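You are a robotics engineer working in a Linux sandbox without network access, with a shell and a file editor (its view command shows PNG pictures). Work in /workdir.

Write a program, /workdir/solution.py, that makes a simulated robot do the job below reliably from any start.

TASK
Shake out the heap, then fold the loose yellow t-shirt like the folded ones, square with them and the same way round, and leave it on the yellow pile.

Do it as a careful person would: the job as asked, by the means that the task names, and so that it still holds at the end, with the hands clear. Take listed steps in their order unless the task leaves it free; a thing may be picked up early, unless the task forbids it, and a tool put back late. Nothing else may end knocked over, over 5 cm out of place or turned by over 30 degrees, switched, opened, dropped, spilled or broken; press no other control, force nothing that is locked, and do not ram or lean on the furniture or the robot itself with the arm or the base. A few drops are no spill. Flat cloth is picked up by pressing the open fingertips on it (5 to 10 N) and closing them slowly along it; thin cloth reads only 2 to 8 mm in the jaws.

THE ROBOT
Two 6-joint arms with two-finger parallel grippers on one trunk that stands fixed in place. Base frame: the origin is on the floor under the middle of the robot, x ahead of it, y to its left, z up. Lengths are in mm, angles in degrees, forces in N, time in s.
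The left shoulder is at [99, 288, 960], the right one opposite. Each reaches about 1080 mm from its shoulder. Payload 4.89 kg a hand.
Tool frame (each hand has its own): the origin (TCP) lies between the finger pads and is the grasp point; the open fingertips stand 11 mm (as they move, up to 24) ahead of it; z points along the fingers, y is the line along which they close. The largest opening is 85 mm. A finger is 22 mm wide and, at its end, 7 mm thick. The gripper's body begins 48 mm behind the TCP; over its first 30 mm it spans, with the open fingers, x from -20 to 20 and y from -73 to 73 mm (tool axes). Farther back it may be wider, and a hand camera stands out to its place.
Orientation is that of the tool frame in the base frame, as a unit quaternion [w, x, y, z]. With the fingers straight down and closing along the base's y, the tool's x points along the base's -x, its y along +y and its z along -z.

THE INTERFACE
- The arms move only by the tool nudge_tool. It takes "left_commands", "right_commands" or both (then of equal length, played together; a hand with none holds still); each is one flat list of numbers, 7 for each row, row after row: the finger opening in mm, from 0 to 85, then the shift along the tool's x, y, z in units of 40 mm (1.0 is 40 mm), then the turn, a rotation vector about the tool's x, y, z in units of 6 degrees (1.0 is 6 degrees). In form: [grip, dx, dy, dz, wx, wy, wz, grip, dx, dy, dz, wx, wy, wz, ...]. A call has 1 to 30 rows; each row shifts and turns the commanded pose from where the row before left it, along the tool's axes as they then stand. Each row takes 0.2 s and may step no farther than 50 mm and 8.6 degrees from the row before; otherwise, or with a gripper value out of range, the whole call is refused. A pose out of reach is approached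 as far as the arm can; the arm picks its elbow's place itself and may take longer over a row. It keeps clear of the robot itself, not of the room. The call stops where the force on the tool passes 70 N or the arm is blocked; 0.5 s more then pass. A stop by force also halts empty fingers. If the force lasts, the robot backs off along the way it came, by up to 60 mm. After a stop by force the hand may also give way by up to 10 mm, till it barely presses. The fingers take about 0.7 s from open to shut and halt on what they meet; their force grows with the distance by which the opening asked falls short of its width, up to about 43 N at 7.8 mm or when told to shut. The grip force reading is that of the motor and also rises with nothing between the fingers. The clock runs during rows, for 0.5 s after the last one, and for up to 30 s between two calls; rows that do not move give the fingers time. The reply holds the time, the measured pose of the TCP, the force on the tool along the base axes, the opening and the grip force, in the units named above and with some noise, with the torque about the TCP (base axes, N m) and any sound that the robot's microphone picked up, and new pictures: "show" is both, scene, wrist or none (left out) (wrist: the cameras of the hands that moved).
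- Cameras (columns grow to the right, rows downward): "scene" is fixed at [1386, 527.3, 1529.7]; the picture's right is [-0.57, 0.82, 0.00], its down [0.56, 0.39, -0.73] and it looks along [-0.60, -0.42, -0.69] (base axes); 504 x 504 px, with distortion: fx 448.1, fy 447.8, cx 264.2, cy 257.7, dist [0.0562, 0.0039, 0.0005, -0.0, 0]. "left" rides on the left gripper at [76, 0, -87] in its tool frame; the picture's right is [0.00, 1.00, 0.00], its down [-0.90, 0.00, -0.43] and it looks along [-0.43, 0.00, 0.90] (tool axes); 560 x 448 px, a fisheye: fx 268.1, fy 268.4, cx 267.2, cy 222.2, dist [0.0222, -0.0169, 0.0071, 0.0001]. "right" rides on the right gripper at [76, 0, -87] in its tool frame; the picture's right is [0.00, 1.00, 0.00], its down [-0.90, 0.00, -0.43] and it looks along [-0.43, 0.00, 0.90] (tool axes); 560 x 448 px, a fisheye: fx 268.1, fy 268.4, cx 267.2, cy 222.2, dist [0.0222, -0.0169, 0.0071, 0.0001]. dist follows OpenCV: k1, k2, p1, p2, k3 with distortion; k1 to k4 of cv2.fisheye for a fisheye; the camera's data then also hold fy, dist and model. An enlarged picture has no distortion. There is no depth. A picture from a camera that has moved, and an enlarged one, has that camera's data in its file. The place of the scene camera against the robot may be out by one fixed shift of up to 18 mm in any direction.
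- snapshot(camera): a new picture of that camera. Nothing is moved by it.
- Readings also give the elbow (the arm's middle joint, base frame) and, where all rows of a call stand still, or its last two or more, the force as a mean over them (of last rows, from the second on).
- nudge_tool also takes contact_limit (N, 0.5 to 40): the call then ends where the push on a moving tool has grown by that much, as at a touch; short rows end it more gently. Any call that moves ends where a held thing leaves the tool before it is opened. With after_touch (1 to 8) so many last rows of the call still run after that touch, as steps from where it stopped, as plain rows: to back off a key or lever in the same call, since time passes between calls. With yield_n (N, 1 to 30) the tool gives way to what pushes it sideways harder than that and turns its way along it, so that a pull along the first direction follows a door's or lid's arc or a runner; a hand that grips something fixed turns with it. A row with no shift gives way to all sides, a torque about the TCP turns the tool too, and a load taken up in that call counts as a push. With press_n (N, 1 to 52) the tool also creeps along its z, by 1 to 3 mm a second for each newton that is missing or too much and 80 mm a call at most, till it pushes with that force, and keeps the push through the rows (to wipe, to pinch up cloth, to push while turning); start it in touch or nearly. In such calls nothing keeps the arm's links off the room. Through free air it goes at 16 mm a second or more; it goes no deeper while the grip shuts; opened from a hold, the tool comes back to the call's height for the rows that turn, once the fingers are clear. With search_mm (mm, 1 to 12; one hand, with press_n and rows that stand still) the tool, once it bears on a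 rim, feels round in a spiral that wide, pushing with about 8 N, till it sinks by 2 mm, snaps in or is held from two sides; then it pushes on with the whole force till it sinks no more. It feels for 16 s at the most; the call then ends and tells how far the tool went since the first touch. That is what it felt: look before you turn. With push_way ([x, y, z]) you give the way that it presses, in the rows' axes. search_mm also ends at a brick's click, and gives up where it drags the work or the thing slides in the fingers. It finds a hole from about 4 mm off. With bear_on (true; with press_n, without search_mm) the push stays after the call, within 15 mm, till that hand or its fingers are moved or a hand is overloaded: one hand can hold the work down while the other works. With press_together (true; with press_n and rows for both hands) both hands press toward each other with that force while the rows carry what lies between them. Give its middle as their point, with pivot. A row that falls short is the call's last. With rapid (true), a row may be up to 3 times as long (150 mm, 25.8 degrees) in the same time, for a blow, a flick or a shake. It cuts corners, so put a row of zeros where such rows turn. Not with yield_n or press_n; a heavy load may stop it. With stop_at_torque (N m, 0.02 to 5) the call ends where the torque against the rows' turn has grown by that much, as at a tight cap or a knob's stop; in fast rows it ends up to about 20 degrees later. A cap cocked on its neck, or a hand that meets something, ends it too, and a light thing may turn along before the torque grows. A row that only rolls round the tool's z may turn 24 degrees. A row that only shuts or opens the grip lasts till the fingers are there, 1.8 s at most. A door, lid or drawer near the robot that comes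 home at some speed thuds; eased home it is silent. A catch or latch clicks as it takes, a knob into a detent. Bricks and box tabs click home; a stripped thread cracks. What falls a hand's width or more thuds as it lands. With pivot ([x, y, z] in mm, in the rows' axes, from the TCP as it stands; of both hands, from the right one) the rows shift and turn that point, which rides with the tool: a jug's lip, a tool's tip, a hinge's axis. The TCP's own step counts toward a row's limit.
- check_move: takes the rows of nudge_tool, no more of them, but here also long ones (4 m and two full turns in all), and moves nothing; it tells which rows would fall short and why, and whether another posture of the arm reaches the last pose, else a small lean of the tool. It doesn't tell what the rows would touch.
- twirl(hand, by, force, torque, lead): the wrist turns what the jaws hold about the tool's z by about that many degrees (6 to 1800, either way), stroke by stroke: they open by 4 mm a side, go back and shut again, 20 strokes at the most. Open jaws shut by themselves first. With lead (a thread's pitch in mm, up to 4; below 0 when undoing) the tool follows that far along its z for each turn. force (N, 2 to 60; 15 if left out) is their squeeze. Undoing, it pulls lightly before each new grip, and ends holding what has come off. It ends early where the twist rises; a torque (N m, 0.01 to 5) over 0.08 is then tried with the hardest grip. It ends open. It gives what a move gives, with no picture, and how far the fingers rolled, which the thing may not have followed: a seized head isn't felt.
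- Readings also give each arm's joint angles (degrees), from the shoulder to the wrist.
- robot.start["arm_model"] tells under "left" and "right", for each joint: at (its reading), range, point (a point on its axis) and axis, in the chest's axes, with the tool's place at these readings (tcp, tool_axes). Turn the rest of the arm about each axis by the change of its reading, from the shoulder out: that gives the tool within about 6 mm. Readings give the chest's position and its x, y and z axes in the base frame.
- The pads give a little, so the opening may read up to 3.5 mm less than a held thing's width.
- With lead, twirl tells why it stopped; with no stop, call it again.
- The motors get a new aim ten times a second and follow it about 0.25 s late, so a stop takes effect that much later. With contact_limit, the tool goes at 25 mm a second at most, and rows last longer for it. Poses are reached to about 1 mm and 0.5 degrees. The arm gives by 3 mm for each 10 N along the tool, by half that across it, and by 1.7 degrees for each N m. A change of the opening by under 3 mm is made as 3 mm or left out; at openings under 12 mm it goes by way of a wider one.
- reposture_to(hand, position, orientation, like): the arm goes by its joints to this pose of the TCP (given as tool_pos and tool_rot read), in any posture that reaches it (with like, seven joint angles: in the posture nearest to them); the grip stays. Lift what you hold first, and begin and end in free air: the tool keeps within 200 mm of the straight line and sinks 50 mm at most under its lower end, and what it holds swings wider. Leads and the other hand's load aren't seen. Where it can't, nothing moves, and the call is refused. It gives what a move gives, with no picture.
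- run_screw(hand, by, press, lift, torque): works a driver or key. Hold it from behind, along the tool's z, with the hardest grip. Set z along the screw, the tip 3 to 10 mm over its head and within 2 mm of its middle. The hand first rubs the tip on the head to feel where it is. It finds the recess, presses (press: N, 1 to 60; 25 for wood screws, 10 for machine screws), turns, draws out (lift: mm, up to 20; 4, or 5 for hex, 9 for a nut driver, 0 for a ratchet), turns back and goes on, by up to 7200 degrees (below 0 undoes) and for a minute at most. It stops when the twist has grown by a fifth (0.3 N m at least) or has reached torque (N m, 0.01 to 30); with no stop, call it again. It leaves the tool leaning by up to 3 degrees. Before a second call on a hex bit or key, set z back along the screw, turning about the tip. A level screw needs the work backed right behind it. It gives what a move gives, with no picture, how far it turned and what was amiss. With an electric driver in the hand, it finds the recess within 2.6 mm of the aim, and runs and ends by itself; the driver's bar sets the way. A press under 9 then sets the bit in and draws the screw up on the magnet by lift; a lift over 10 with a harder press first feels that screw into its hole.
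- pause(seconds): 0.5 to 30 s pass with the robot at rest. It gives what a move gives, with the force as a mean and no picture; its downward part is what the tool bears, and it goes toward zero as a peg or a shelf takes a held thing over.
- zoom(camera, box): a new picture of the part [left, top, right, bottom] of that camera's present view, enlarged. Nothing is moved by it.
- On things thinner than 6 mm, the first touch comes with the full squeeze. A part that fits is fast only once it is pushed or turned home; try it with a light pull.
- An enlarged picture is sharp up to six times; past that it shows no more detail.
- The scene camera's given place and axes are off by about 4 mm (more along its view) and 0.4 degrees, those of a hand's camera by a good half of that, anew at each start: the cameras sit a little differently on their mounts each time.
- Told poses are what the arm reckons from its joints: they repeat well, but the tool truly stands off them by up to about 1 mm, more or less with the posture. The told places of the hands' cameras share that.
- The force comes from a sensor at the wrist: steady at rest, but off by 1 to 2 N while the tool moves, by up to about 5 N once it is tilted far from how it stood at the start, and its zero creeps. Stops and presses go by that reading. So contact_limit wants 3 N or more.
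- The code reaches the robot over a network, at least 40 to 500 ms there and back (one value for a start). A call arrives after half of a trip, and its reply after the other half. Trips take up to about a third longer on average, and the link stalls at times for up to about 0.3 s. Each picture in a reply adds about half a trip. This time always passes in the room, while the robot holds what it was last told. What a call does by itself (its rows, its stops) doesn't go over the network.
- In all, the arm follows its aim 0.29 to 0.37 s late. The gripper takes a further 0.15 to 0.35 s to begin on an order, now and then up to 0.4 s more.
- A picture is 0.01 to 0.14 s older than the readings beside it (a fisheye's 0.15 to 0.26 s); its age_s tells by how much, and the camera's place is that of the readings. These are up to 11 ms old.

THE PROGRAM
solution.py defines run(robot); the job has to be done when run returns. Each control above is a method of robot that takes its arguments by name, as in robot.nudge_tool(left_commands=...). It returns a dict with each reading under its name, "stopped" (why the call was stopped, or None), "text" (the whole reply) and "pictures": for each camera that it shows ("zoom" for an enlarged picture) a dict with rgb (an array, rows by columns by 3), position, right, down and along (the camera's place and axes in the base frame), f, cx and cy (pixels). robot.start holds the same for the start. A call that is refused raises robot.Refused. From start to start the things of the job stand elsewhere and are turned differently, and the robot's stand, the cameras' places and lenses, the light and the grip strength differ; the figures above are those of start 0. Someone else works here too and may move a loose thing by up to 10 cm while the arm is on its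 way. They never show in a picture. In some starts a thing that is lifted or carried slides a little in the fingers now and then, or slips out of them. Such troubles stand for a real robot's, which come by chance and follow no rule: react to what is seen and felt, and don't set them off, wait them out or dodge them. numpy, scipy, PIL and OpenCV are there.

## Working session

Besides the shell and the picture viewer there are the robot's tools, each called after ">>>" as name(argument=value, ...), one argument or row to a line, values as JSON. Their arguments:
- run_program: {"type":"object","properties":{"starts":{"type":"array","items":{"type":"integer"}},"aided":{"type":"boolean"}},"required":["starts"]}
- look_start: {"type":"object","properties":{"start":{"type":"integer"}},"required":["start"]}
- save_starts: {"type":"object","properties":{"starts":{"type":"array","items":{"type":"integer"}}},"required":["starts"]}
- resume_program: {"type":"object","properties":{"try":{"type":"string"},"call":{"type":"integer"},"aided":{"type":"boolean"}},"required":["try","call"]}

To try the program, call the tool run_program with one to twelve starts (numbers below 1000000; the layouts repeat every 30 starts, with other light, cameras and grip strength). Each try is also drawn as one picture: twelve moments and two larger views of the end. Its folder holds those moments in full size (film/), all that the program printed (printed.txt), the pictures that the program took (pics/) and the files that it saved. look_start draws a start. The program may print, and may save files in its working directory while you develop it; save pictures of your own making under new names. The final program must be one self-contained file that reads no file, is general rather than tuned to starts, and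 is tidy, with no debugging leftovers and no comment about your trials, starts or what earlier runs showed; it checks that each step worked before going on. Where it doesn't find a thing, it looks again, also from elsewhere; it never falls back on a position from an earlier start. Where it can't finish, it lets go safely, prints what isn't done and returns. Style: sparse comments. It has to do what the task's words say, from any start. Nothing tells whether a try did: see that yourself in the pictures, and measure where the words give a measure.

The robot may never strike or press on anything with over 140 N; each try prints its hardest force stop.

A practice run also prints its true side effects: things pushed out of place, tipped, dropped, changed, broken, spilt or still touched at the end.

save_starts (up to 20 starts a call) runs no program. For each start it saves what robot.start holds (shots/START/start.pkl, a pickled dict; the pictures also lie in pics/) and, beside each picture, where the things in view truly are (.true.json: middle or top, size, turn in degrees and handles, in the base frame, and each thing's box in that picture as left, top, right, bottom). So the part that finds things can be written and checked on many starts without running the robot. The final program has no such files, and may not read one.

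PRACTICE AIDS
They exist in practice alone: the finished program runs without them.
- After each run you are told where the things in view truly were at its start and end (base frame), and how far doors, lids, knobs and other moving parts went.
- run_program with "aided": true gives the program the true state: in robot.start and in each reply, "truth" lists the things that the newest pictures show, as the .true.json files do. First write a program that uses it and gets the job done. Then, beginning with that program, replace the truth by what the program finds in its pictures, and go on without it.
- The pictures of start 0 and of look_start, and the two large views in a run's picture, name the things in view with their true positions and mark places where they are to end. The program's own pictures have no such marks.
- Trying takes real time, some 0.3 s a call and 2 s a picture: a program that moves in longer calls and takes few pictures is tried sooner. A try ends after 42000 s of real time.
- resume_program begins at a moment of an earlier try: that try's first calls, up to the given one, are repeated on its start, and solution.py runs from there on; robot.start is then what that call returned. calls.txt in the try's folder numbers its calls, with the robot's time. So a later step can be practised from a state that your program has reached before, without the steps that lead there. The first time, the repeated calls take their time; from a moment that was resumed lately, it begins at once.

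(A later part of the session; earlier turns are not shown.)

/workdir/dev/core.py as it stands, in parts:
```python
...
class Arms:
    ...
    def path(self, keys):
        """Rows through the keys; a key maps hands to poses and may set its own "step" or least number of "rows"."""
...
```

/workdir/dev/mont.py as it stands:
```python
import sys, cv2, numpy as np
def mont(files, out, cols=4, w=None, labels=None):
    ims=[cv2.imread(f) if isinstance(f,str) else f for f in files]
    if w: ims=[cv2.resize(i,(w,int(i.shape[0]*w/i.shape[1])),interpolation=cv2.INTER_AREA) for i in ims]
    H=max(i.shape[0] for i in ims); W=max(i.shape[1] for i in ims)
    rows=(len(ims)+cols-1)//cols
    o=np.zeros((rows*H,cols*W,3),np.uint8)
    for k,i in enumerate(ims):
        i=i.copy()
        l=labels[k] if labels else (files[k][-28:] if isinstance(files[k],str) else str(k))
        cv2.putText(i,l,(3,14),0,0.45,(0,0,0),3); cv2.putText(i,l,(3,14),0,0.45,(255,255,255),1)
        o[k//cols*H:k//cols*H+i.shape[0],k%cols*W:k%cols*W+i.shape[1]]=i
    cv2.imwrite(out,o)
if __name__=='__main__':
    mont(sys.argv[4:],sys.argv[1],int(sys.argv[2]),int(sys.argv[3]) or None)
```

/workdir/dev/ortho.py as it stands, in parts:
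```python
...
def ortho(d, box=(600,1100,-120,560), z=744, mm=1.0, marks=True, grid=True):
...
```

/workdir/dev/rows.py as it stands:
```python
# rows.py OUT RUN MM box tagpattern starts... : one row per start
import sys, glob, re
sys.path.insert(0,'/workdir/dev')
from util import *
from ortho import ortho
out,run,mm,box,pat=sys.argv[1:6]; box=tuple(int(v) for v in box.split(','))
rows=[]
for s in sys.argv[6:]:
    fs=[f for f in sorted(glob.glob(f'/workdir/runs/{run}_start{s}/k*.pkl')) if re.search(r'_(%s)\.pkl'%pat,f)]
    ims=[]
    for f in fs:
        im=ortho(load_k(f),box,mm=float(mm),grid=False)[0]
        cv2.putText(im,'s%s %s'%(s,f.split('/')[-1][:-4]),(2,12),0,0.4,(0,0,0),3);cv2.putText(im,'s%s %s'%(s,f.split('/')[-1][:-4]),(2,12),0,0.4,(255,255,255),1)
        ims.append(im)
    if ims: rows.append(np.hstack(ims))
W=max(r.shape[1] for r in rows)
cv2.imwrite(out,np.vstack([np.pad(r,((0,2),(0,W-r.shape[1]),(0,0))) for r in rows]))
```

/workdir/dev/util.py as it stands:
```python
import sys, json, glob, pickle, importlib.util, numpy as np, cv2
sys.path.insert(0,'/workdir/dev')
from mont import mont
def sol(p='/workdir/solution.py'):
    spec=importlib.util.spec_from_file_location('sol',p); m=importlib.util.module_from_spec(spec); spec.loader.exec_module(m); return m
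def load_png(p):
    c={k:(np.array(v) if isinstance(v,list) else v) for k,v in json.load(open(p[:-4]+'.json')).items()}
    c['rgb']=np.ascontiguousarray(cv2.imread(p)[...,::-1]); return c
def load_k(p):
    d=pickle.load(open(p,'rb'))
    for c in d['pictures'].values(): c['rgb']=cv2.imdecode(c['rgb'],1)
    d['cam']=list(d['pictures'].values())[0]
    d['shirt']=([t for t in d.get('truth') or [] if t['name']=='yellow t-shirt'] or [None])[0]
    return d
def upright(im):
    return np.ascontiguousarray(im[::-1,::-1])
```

View /workdir/view/e18.png

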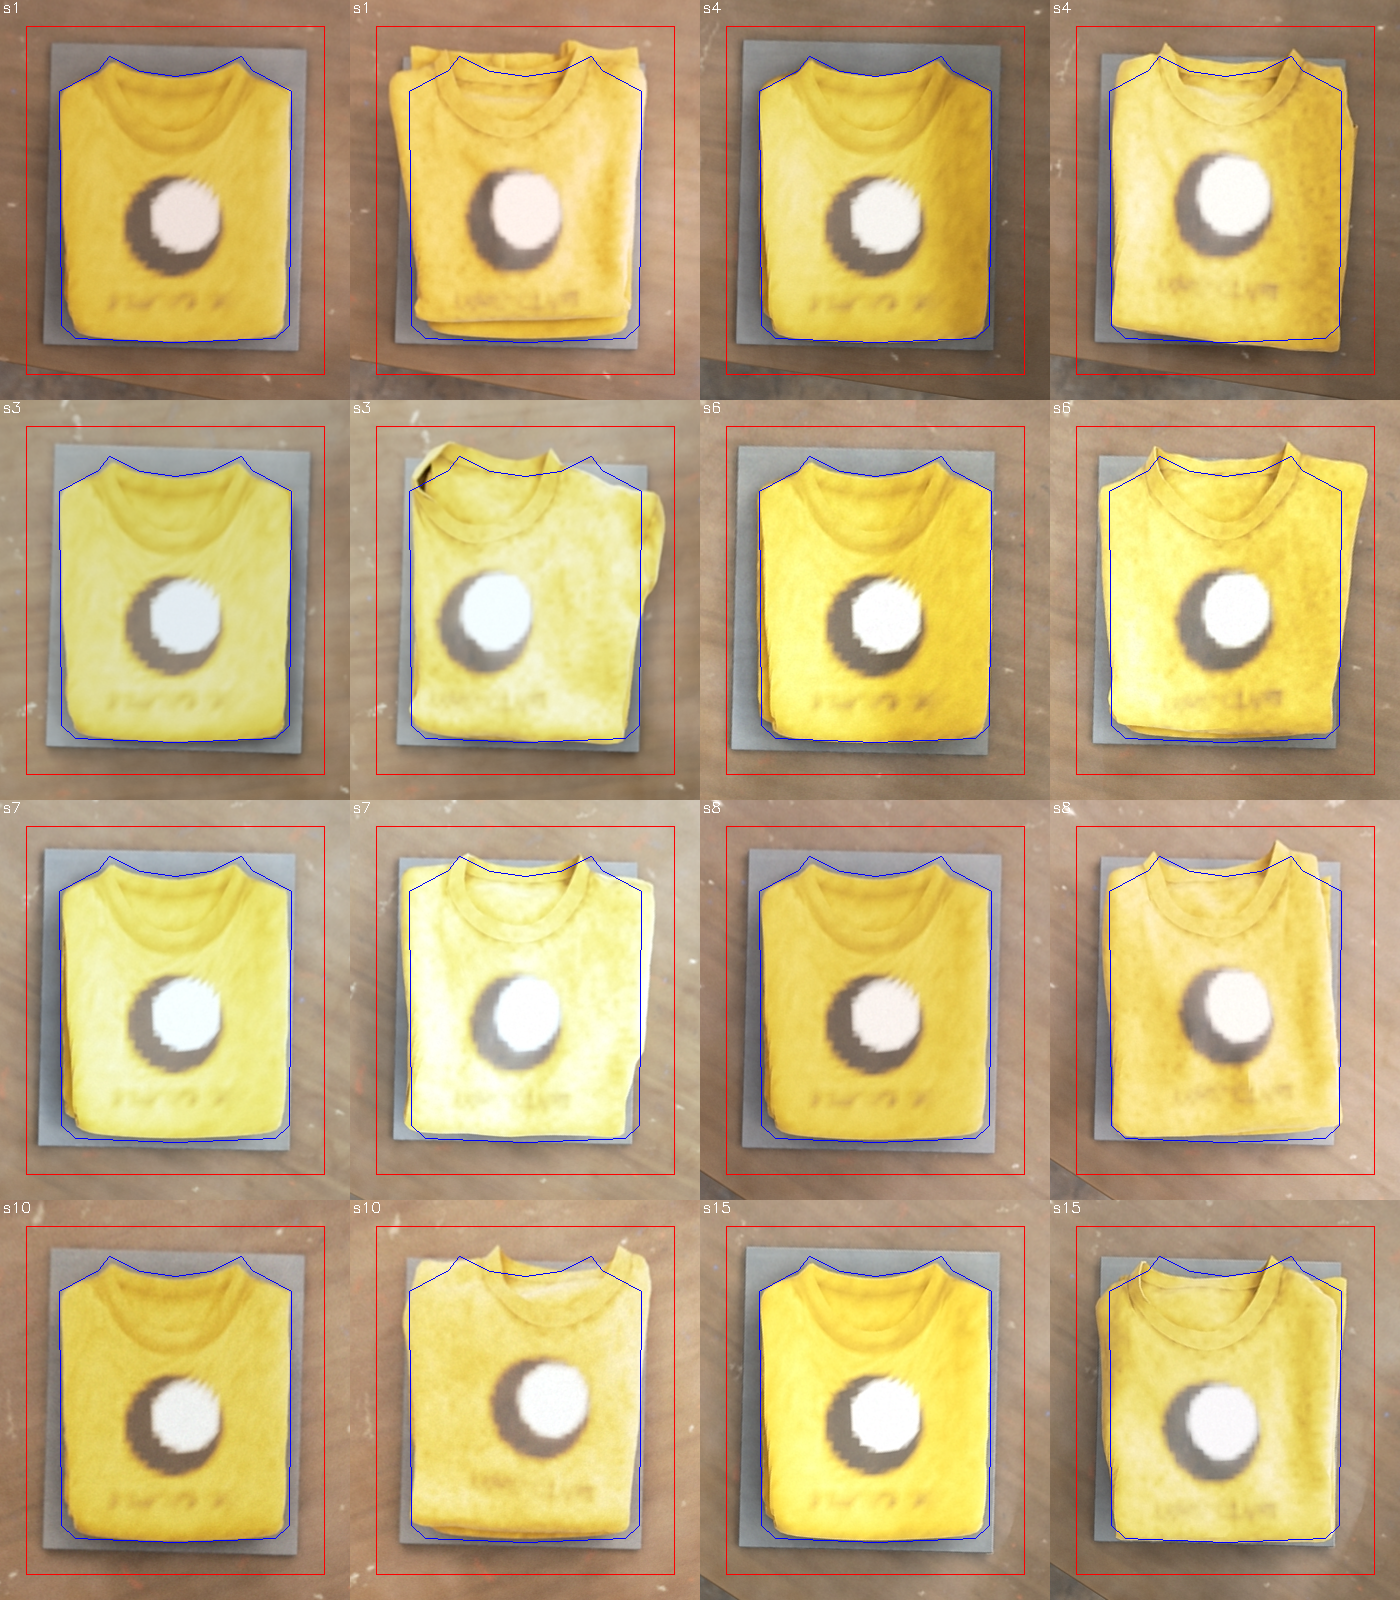

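```bash
cd /workdir; python dev/rows.py view/r18a.png 018 1.8 520,1060,-130,440 'side|strip|half' 4 15 7 8 2 2>&1 | tail -2; python dev/rows.py view/r18b.png 018 1.8 520,1060,-130,440 'side|strip|half' 3 5 14 1 6  2>&1 | tail -2; for s in 1 4 3 6 7 8 10 15; do echo -n "s$s: "; grep "^PIC" runs/018_start$s/log.txt | grep "side\|strip\|half\|end " | sed 's/.*PIC [0-9]* \([a-z]*\).*, \([0-9.]*\))$/\1 \2/' | tr '\n' ' '; echo; done
```

```text
s1: side 770.0 strip 783.0 strip 777.0 half 776.0 end 823.0 
s4: side 775.0 strip 780.0 strip 782.0 half 788.0 end 832.0 
s3: side 790.0 strip 790.0 strip 786.0 half 790.0 end 832.0 
s6: side 775.0 strip 777.0 strip 775.0 half 782.0 end 825.0 
s7: side 781.0 strip 781.0 strip 776.0 half 784.0 end 822.0 
s8: side 776.0 strip 781.0 strip 779.0 half 785.0 end 830.0 
s10: side 775.0 strip 775.0 strip 773.0 half 776.0 end 823.0 
s15: side 774.0 strip 780.0 strip 780.0 half 789.0 end 825.0 
```

View /workdir/view/r18a.png

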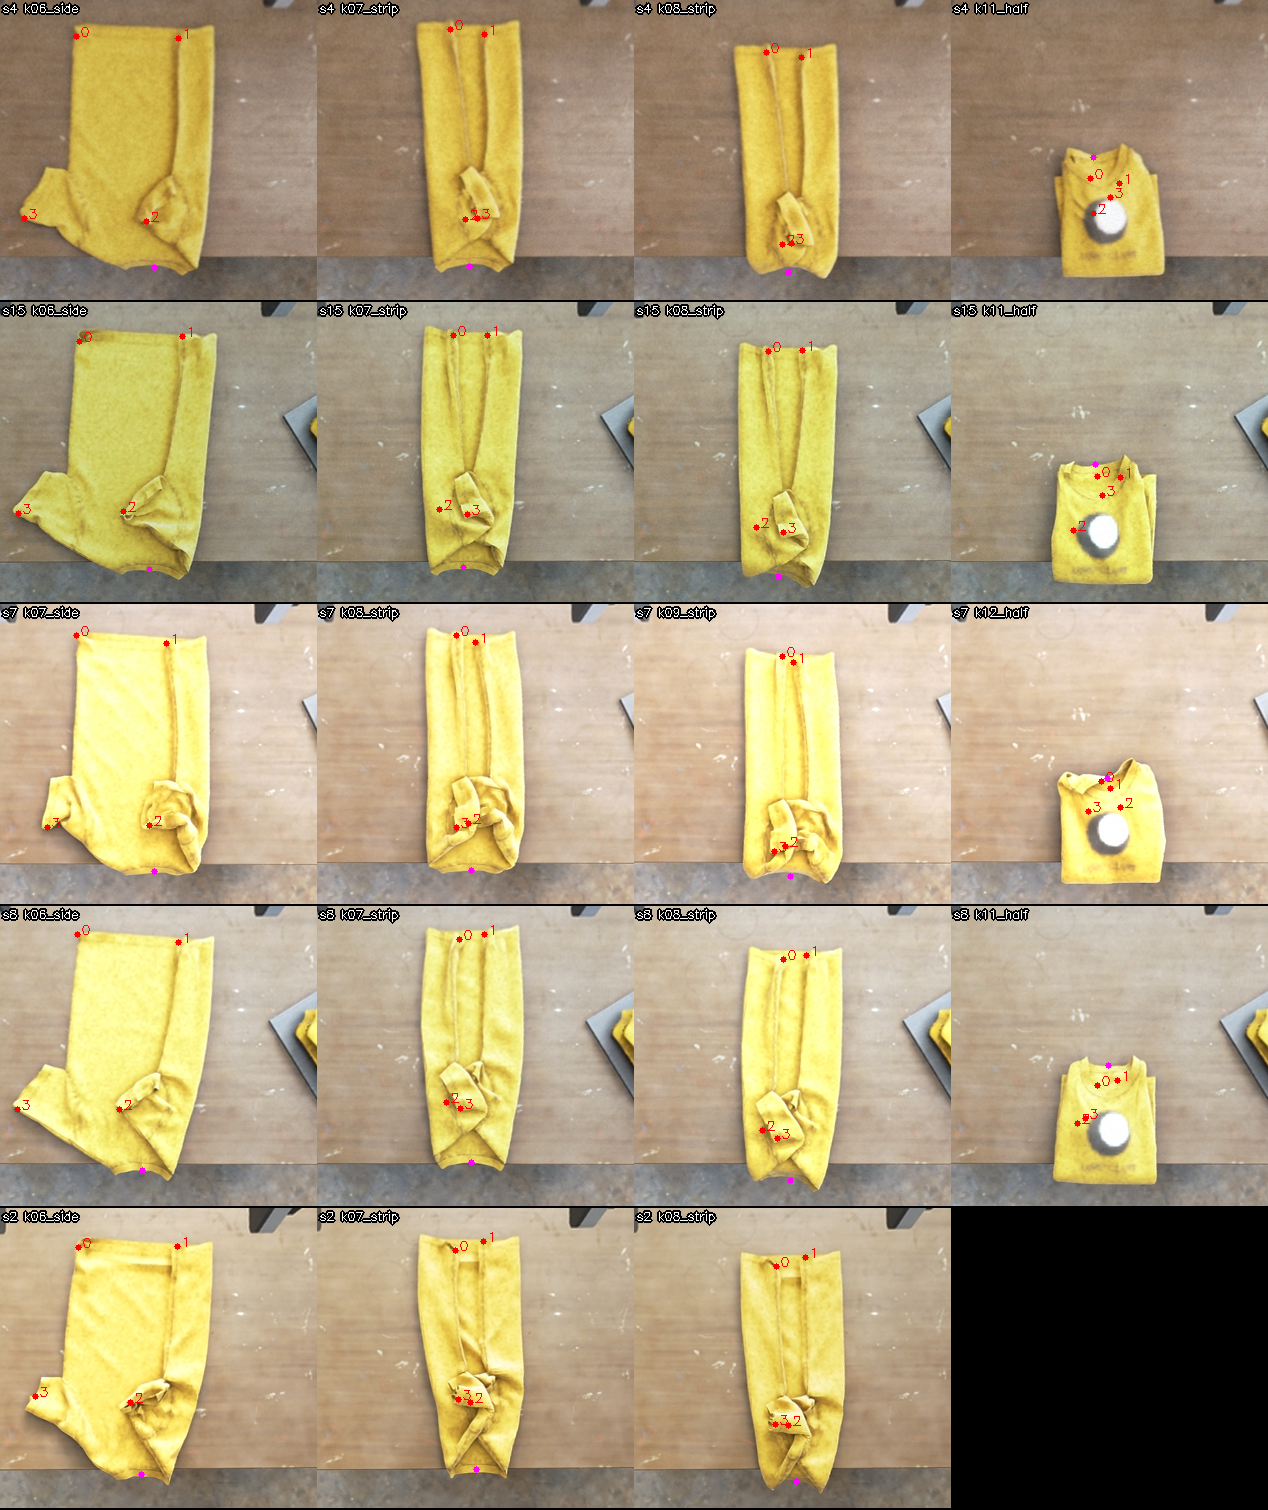

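View /workdir/view/r18b.png

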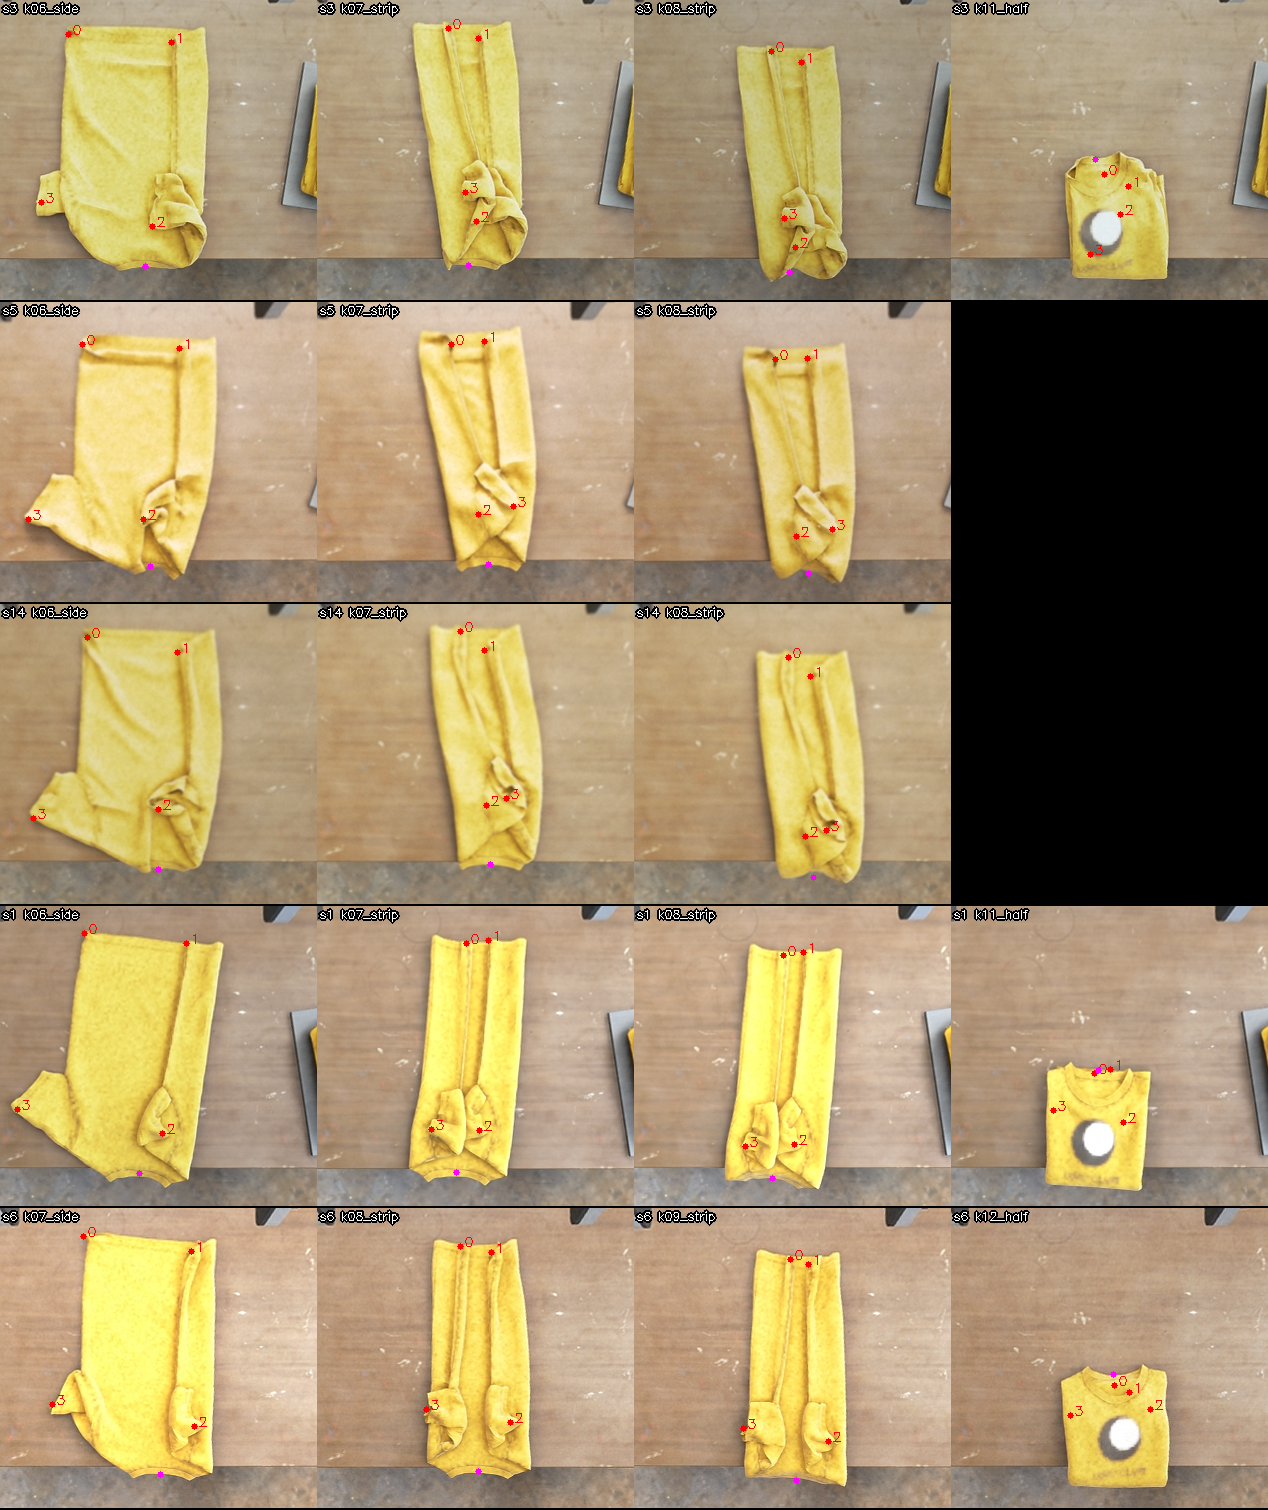

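```bash
cd /workdir; python - <<'E'
import sys,glob
sys.path.insert(0,'dev')
from util import *
ims=[];n=[]
for s in (4,15,7,8,1,6,10,3):
    f=glob.glob(f'runs/018_start{s}/k*end_scene.pkl')[0]
    ims.append(cv2.resize(load_k(f)['cam']['rgb'][...,::-1],(400,400),interpolation=cv2.INTER_AREA)); n.append(f's{s}')
for s in (2,5,14,4):
    f=sorted(glob.glob(f'runs/018_start{s}/k*clamp_scene.pkl'))[0]
    ims.append(cv2.resize(load_k(f)['cam']['rgb'][...,::-1],(400,400),interpolation=cv2.INTER_AREA)); n.append(f's{s} clamp')
mont(ims,'view/s18.png',4,None,n)
E
```

```text
(no output)
```

View /workdir/view/s18.png

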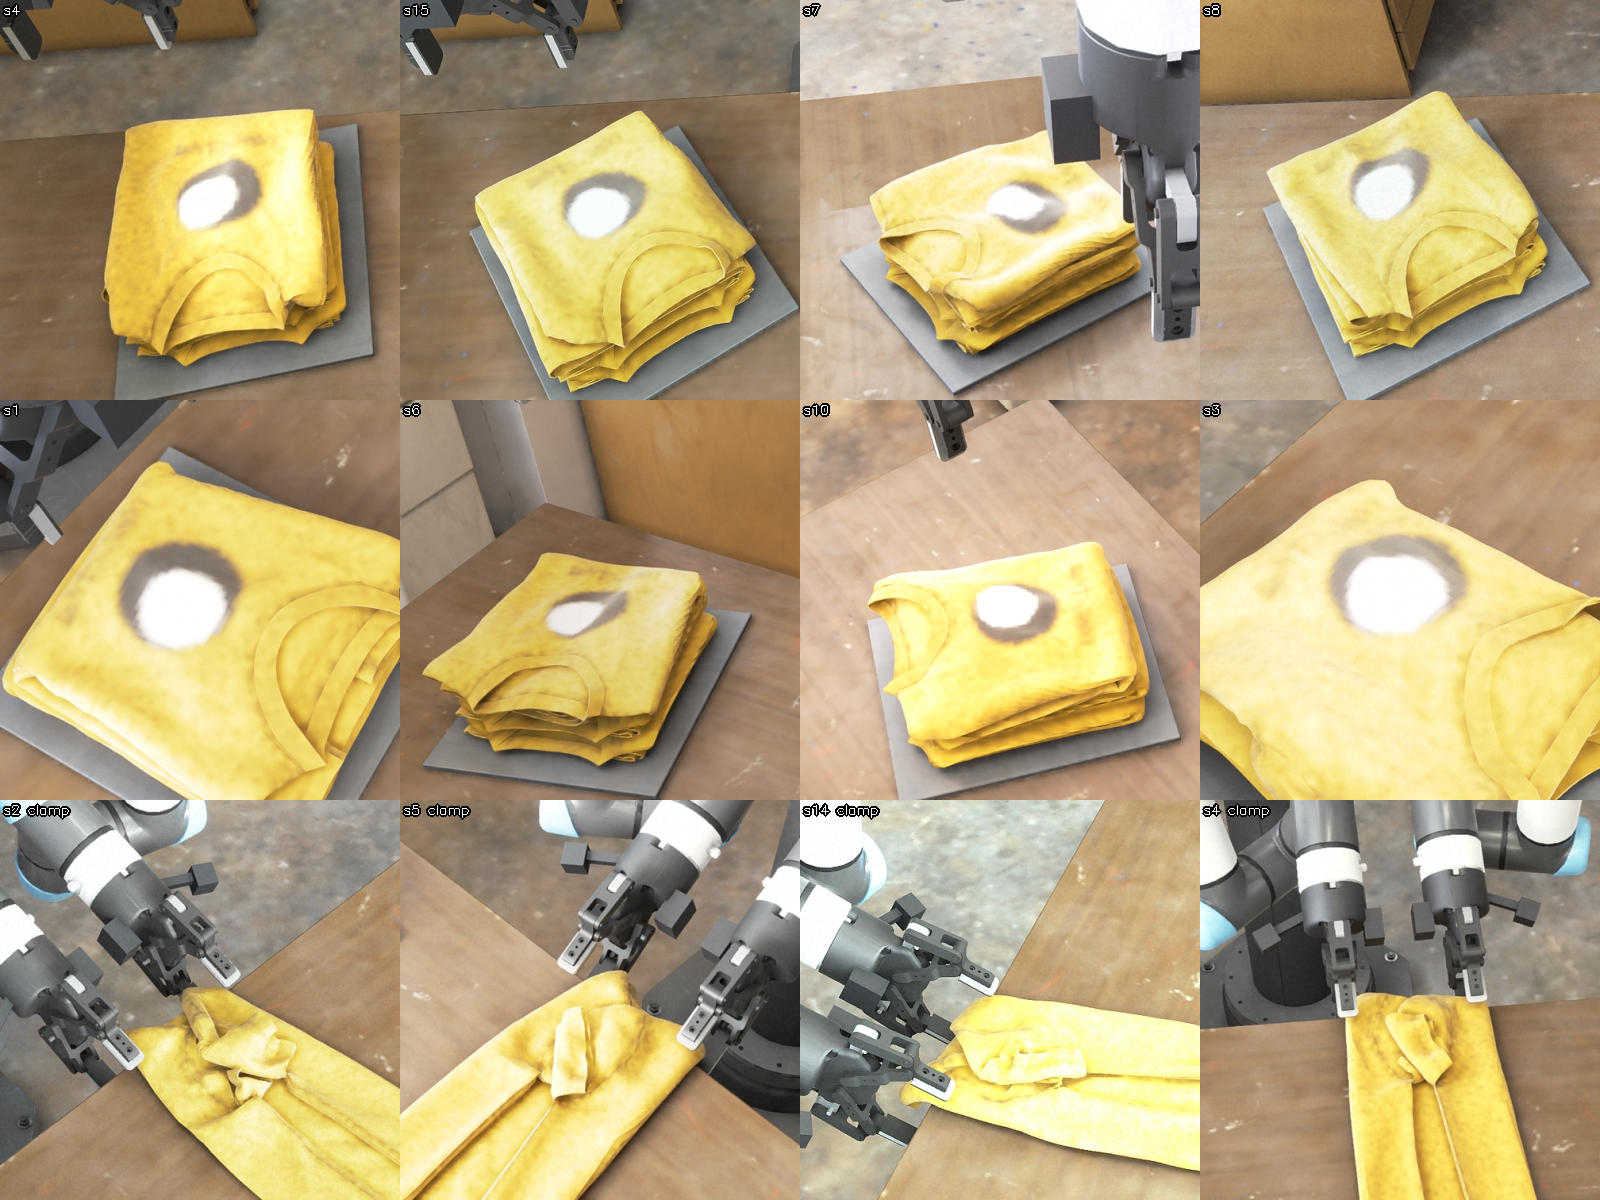

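```bash
cd /workdir; python - <<'E'
import sys,glob,re
sys.path.insert(0,'dev')
from util import *
from ortho import ortho
ims=[];n=[]
for run in ('018','017'):
  for s in (1,2,4,3,5,6,7,8,10,14,15):
    fs=sorted(glob.glob(f'runs/{run}_start{s}/k*_spread.pkl'))
    ims.append(ortho(load_k(fs[-1]),(540,1050,-130,440),mm=2.0,grid=False)[0]); n.append(f'{run} s{s}')
mont(ims,'view/l18.png',5,None,n)
E
python dev/rows.py view/r18c.png 018 3.0 520,1100,-150,560 'spread' 17 6 7 3 4 1; grep "^fit\|^step\|^span\|^pinch" runs/018_start17/log.txt | cut -c1-200
```

```text
fit [802.6, 14.8] 93.19 187.94 0.22 96.0 sleeves [0, 0] print 0.0 last None
step trail
pinch left [800.4, 265.6, 758.3, 64.4, 0.0, 0.0, 60.0]
fit [691.1, -30.6] 96.65 260.93 0.45 1624.0 sleeves [0.0, 247.8] print 0.0 last trail
step ends
pinch left [830.7, 365.5, 758.3, 50.4, 0.0, 0.0, 60.0] right [707.0, 8.3, 758.3, 68.0, 0.0, 0.0, 60.0]
span 377.13 406.48
fit [925.1, 1.1] 93.02 353.5 0.52 420.0 sleeves [219.9, 0.0] print 0.0 last ends
step corner
pinch left [925.0, 412.0, 761.6, 72.5, 0.0, 0.0, 42.0] right [783.4, 7.9, 761.6, 56.1, 0.0, 0.0, 42.0]
span 430.0 486.42
fit [882.2, 85.4] 65.06 293.91 0.57 3072.0 sleeves [239.5, 0.0] print 0.0 last corner
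step trail
pinch left [756.4, 155.4, 761.1, 24.3, 0.0, 0.0, 45.0]
fit [494.6, 265.4] 341.07 263.11 0.5 912.0 sleeves [257.4, 183.9] print 16.0 last trail
step ends
pinch left [875.7, 388.0, 761.1, 62.6, 0.0, 0.0, 45.0] right [700.7, 18.4, 761.1, 53.4, 0.0, 0.0, 45.0]
span 404.44 495.26
fit [822.6, 47.9] 58.64 385.35 0.53 5708.0 sleeves [248.5, 0.0] print 0.0 last ends
step corner
pinch left [830.9, 443.2, 761.6, 86.4, 0.0, 0.0, 42.0] right [703.8, 131.7, 761.6, 20.0, 0.0, 0.0, 42.0]
span 338.31 378.59
fit [907.6, -38.1] 104.62 406.03 0.75 544.0 sleeves [238.2, 172.0] print 0.0 last corner
step sleeves
pinch left [970.8, 306.2, 759.0, 33.1, 3.4, 2.2, 60.0] right [626.6, 190.1, 758.3, 19.7, 0.0, 0.0, 60.0]
span 363.16 423.16
fit [641.2, 180.1] 4.54 750.31 0.73 836.0 sleeves [221.4, 231.7] print 0.0 last sleeves
```

View /workdir/view/l18.png

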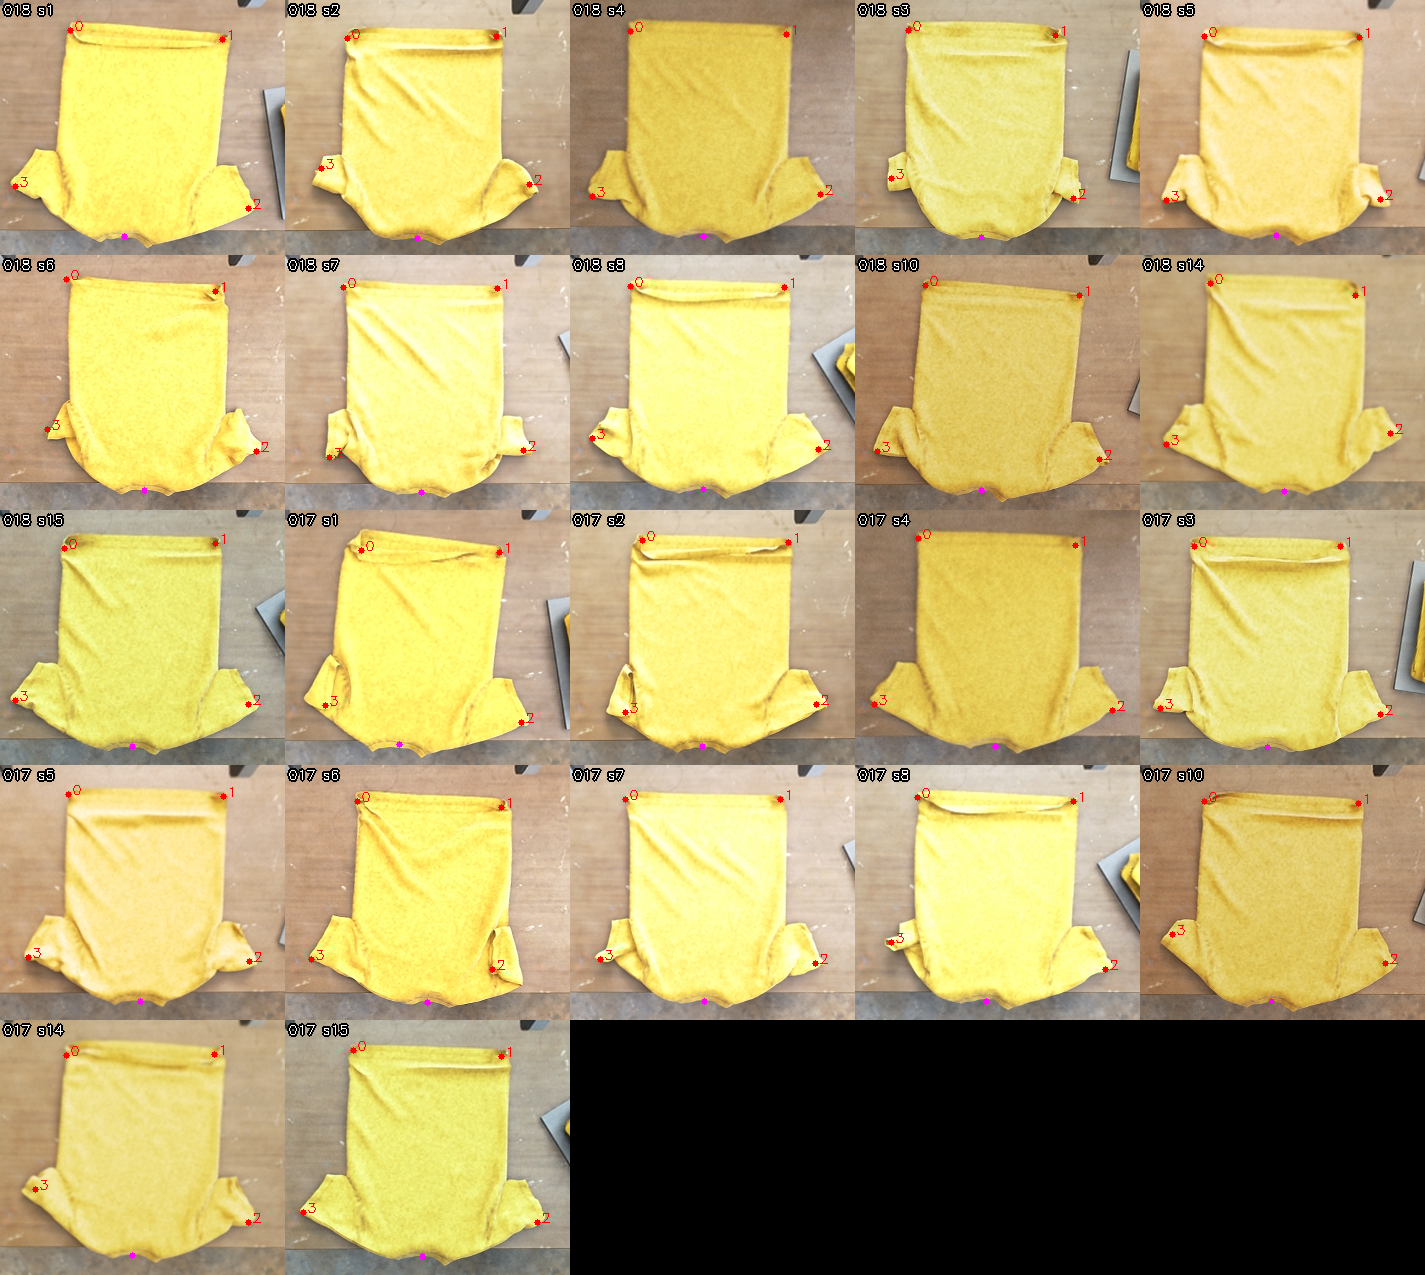

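View /workdir/view/r18c.png

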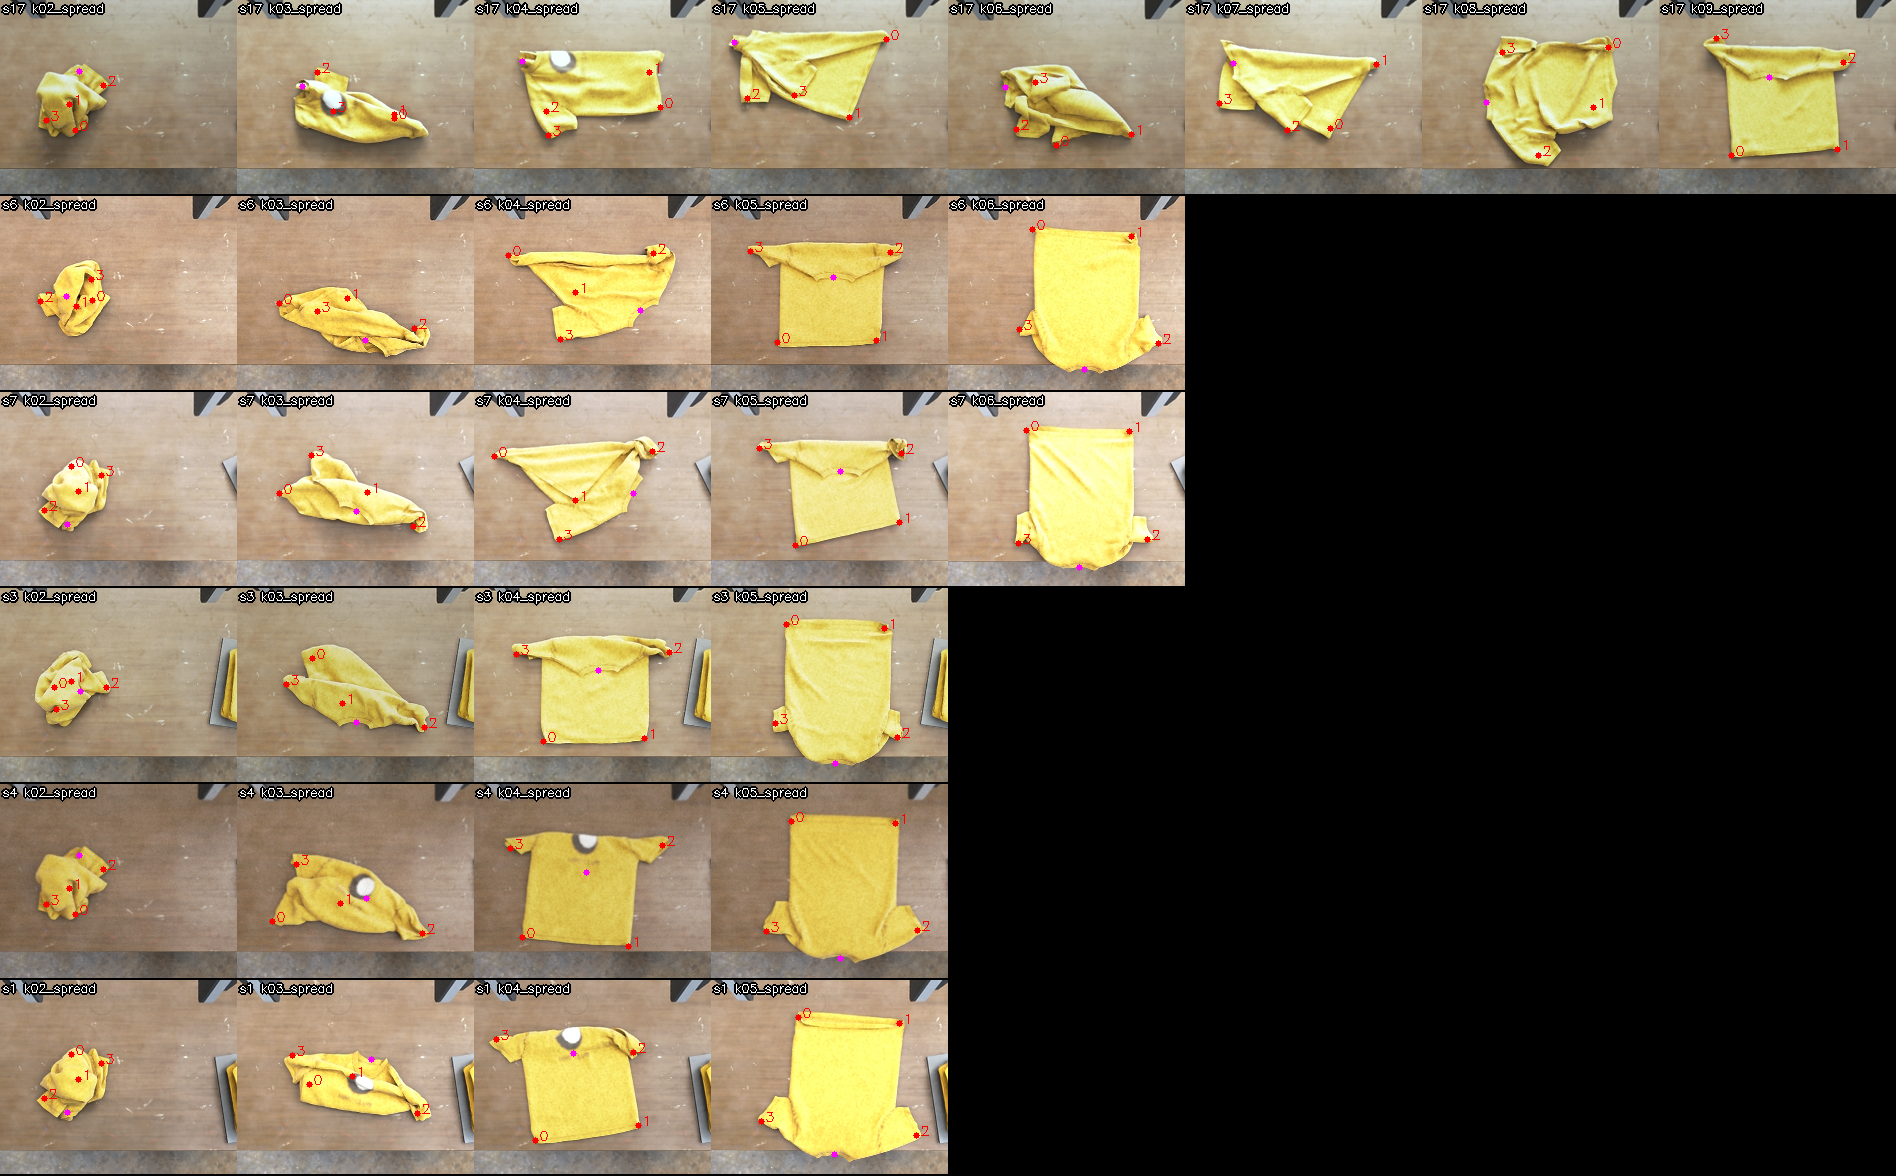

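```bash
cd /workdir; for r in 018 017; do for s in 1 2 4 3 5 6 7 8 10 14 15; do echo -n "$r s$s: "; grep "^PIC.*spread" runs/${r}_start$s/log.txt | tail -1 | sed 's/.*\], \([0-9.]*\), \([0-9.]*\))$/\1 \2/' | tr '\n' ' '; grep "^fit" runs/${r}_start$s/log.txt | tail -1 | cut -c1-100| tr '\n' ' ';  grep "^shirt" runs/${r}_start$s/log.txt | head -1 | sed 's/.*\[\[/[[/'; done; done; grep -A12 "^slide" runs/018_start1/log.txt | cut -c1-200
```

```text
018 s1: 0.97 766.0 fit [985.1, 140.0] 172.83 674.02 0.97 4652.0 sleeves [252.2, 241.0] print 0.0 last hem [[163, 164], [164, 166], [164, 161], [239, 218], [199, 170]]
018 s2: 0.91 768.0 fit [996.3, 165.2] 179.5 637.23 0.91 68.0 sleeves [234.0, 218.1] print 0.0 last hem [[158, 158], [160, 157], [163, 156], [234, 205], [181, 124]]
018 s4: 0.97 762.0 fit [1002.1, 154.5] 176.24 628.21 0.97 4048.0 sleeves [260.0, 224.8] print 0.0 last hem [[163, 165], [164, 164], [163, 162], [233, 213], [204, 162]]
018 s3: 0.87 774.0 fit [1007.2, 176.3] 178.67 575.99 0.88 132.0 sleeves [200.1, 192.3] print 0.0 last hem [[162, 162], [157, 159], [158, 160], [188, 194], [139, 123]]
018 s5: 0.94 767.0 fit [995.4, 153.5] 177.81 667.42 0.94 340.0 sleeves [226.8, 231.3] print 0.0 last hem [[160, 161], [161, 162], [160, 161], [207, 210], [170, 174]]
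018 s6: 0.91 776.0 fit [1000.1, 138.2] 176.75 638.76 0.9 108.0 sleeves [236.8, 191.9] print 0.0 last hem [[149, 159], [159, 163], [155, 157], [208, 193], [181, 139]]
018 s7: 0.89 769.0 fit [996.1, 159.4] 179.18 581.73 0.89 172.0 sleeves [220.2, 192.0] print 0.0 last hem [[157, 161], [157, 154], [161, 154], [205, 189], [150, 130]]
018 s8: 0.96 764.0 fit [999.6, 155.2] 177.14 828.72 0.96 684.0 sleeves [249.6, 231.0] print 0.0 last hem [[161, 161], [163, 160], [163, 157], [235, 214], [194, 165]]
018 s10: 0.95 769.0 fit [987.7, 140.4] 172.98 757.71 0.95 1180.0 sleeves [249.6, 222.3] print 0.0 last hem [[161, 163], [161, 159], [163, 158], [238, 209], [180, 143]]
018 s14: 0.94 765.0 fit [1009.0, 143.3] 177.41 696.18 0.94 652.0 sleeves [239.7, 235.8] print 0.0 last hem [[152, 162], [154, 160], [153, 163], [225, 231], [160, 172]]
018 s15: 0.98 759.0 fit [988.7, 157.0] 178.29 724.72 0.98 4220.0 sleeves [242.7, 253.5] print 0.0 last hem [[161, 162], [163, 158], [166, 158], [242, 219], [197, 188]]
017 s1: 0.94 762.0 fit [993.4, 150.5] 170.47 583.1 0.94 2780.0 sleeves [255.2, 195.9] print 0.0 last hem [[161, 158], [164, 167], [164, 162], [236, 182], [200, 174]]
017 s2: 0.93 769.0 fit [1000.0, 156.0] 177.92 744.06 0.94 516.0 sleeves [242.0, 199.2] print 0.0 last hem [[165, 160], [164, 161], [166, 155], [236, 175], [178, 175]]
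017 s4: 0.99 760.0 fit [987.6, 150.4] 178.36 681.29 0.99 7192.0 sleeves [253.7, 250.5] print 0.0 last hem [[165, 168], [165, 163], [165, 163], [233, 223], [208, 208]]
017 s3: 0.93 769.0 fit [987.5, 168.7] 175.19 619.34 0.94 2532.0 sleeves [254.2, 217.1] print 0.0 last hem [[153, 165], [155, 163], [151, 167], [204, 220], [208, 166]]
017 s5: 0.94 769.0 fit [1002.6, 148.6] 179.86 678.47 0.94 924.0 sleeves [223.4, 242.6] print 0.0 last hem [[162, 157], [162, 157], [163, 154], [222, 213], [147, 171]]
017 s6: 0.92 764.0 fit [991.6, 140.0] 180.07 576.89 0.9 1164.0 sleeves [173.6, 250.4] print 0.0 last hem [[155, 157], [153, 157], [148, 164], [160, 242], [174, 156]]
017 s7: 0.92 767.0 fit [996.1, 164.3] 179.2 649.0 0.92 172.0 sleeves [237.1, 221.1] print 0.0 last hem [[158, 162], [160, 154], [161, 151], [222, 190], [168, 148]]
017 s8: 0.93 774.0 fit [993.6, 150.3] 175.44 720.19 0.93 1328.0 sleeves [250.6, 204.8] print 0.0 last hem [[161, 163], [163, 162], [164, 156], [236, 179], [197, 146]]
017 s10: 0.95 761.0 fit [988.8, 150.2] 175.46 718.55 0.95 1160.0 sleeves [248.3, 223.9] print 0.0 last hem [[161, 160], [162, 159], [163, 160], [232, 219], [199, 152]]
017 s14: 0.94 763.0 fit [1004.0, 143.3] 173.86 675.33 0.94 1256.0 sleeves [249.1, 219.6] print 0.0 last hem [[158, 162], [157, 163], [159, 163], [226, 223], [175, 152]]
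017 s15: 0.96 761.0 fit [991.6, 153.9] 179.65 713.48 0.97 3060.0 sleeves [235.9, 254.1] print 0.0 last hem [[165, 162], [164, 158], [166, 157], [237, 213], [187, 200]]
slide [992.5, 145.9] 174.76 [963.5, 148.6] 174.76
  call n=11/11  t=105.0 (+3.5, real 30) l [655, 177, 756] e2 F[-2, 1, 8] g85.5 r [786, -210, 1080] e2 F[0, 0, -1] g84.8 
      T [[993, 171, 756], [998, 133, 756], [656, 149, 752], [657, 237, 745]] [582.0, 189.0, 738.0] 0.49 772.0
  call n=5/5 {'press_n': 4} t=106.9 (+1.9, real 54) l [627, 179, 756] e3 F[3, -1, 5] g85.5 r [786, -210, 1080] e2 F[0, -1, -1] g84.8 
      T [[972, 171, 756], [978, 135, 756], [630, 152, 751], [629, 241, 746]] [568.0, 191.0, 716.0] 0.48 773.0
  call n=10/10  t=109.8 (+2.9, real 54) l [767, 203, 1169] e4 F[0, 0, 0] g85.1 r [787, -210, 1080] e2 F[0, 0, 0] g84.8 
      T [[972, 171, 756], [977, 135, 756], [631, 152, 751], [628, 240, 753]] [571.0, 191.0, 714.0] 0.48 777.0
PIC 8 strip t=None ([[972, 171, 756], [977, 135, 756], [631, 152, 751], [628, 240, 753]], [571.0, 191.0, 714.0], 0.48, 777.0)
strip [974.3, 149.8] 174.92 82.54 88.01 out [348.0, -93.8] 6.1 short 2.79 collar False [[81, 84], [84, 84], [88, 85], [86, 88], [87, 94]]
CHECK the sides do not lie straight ok
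clamp 397.26 72.33
  call n=18/18  t=114.9 (+5.1, real 25) l [593, 256, 740] e1 F[-2, -5, -2] g85.1 r [580, 111, 739] e2 F[1, 2, 1] g84.8 
      T [[972, 171, 756], [977, 135, 756], [631, 152, 751], [628, 240, 753]] [571.0, 191.0, 714.0] 0.48 777.0
```

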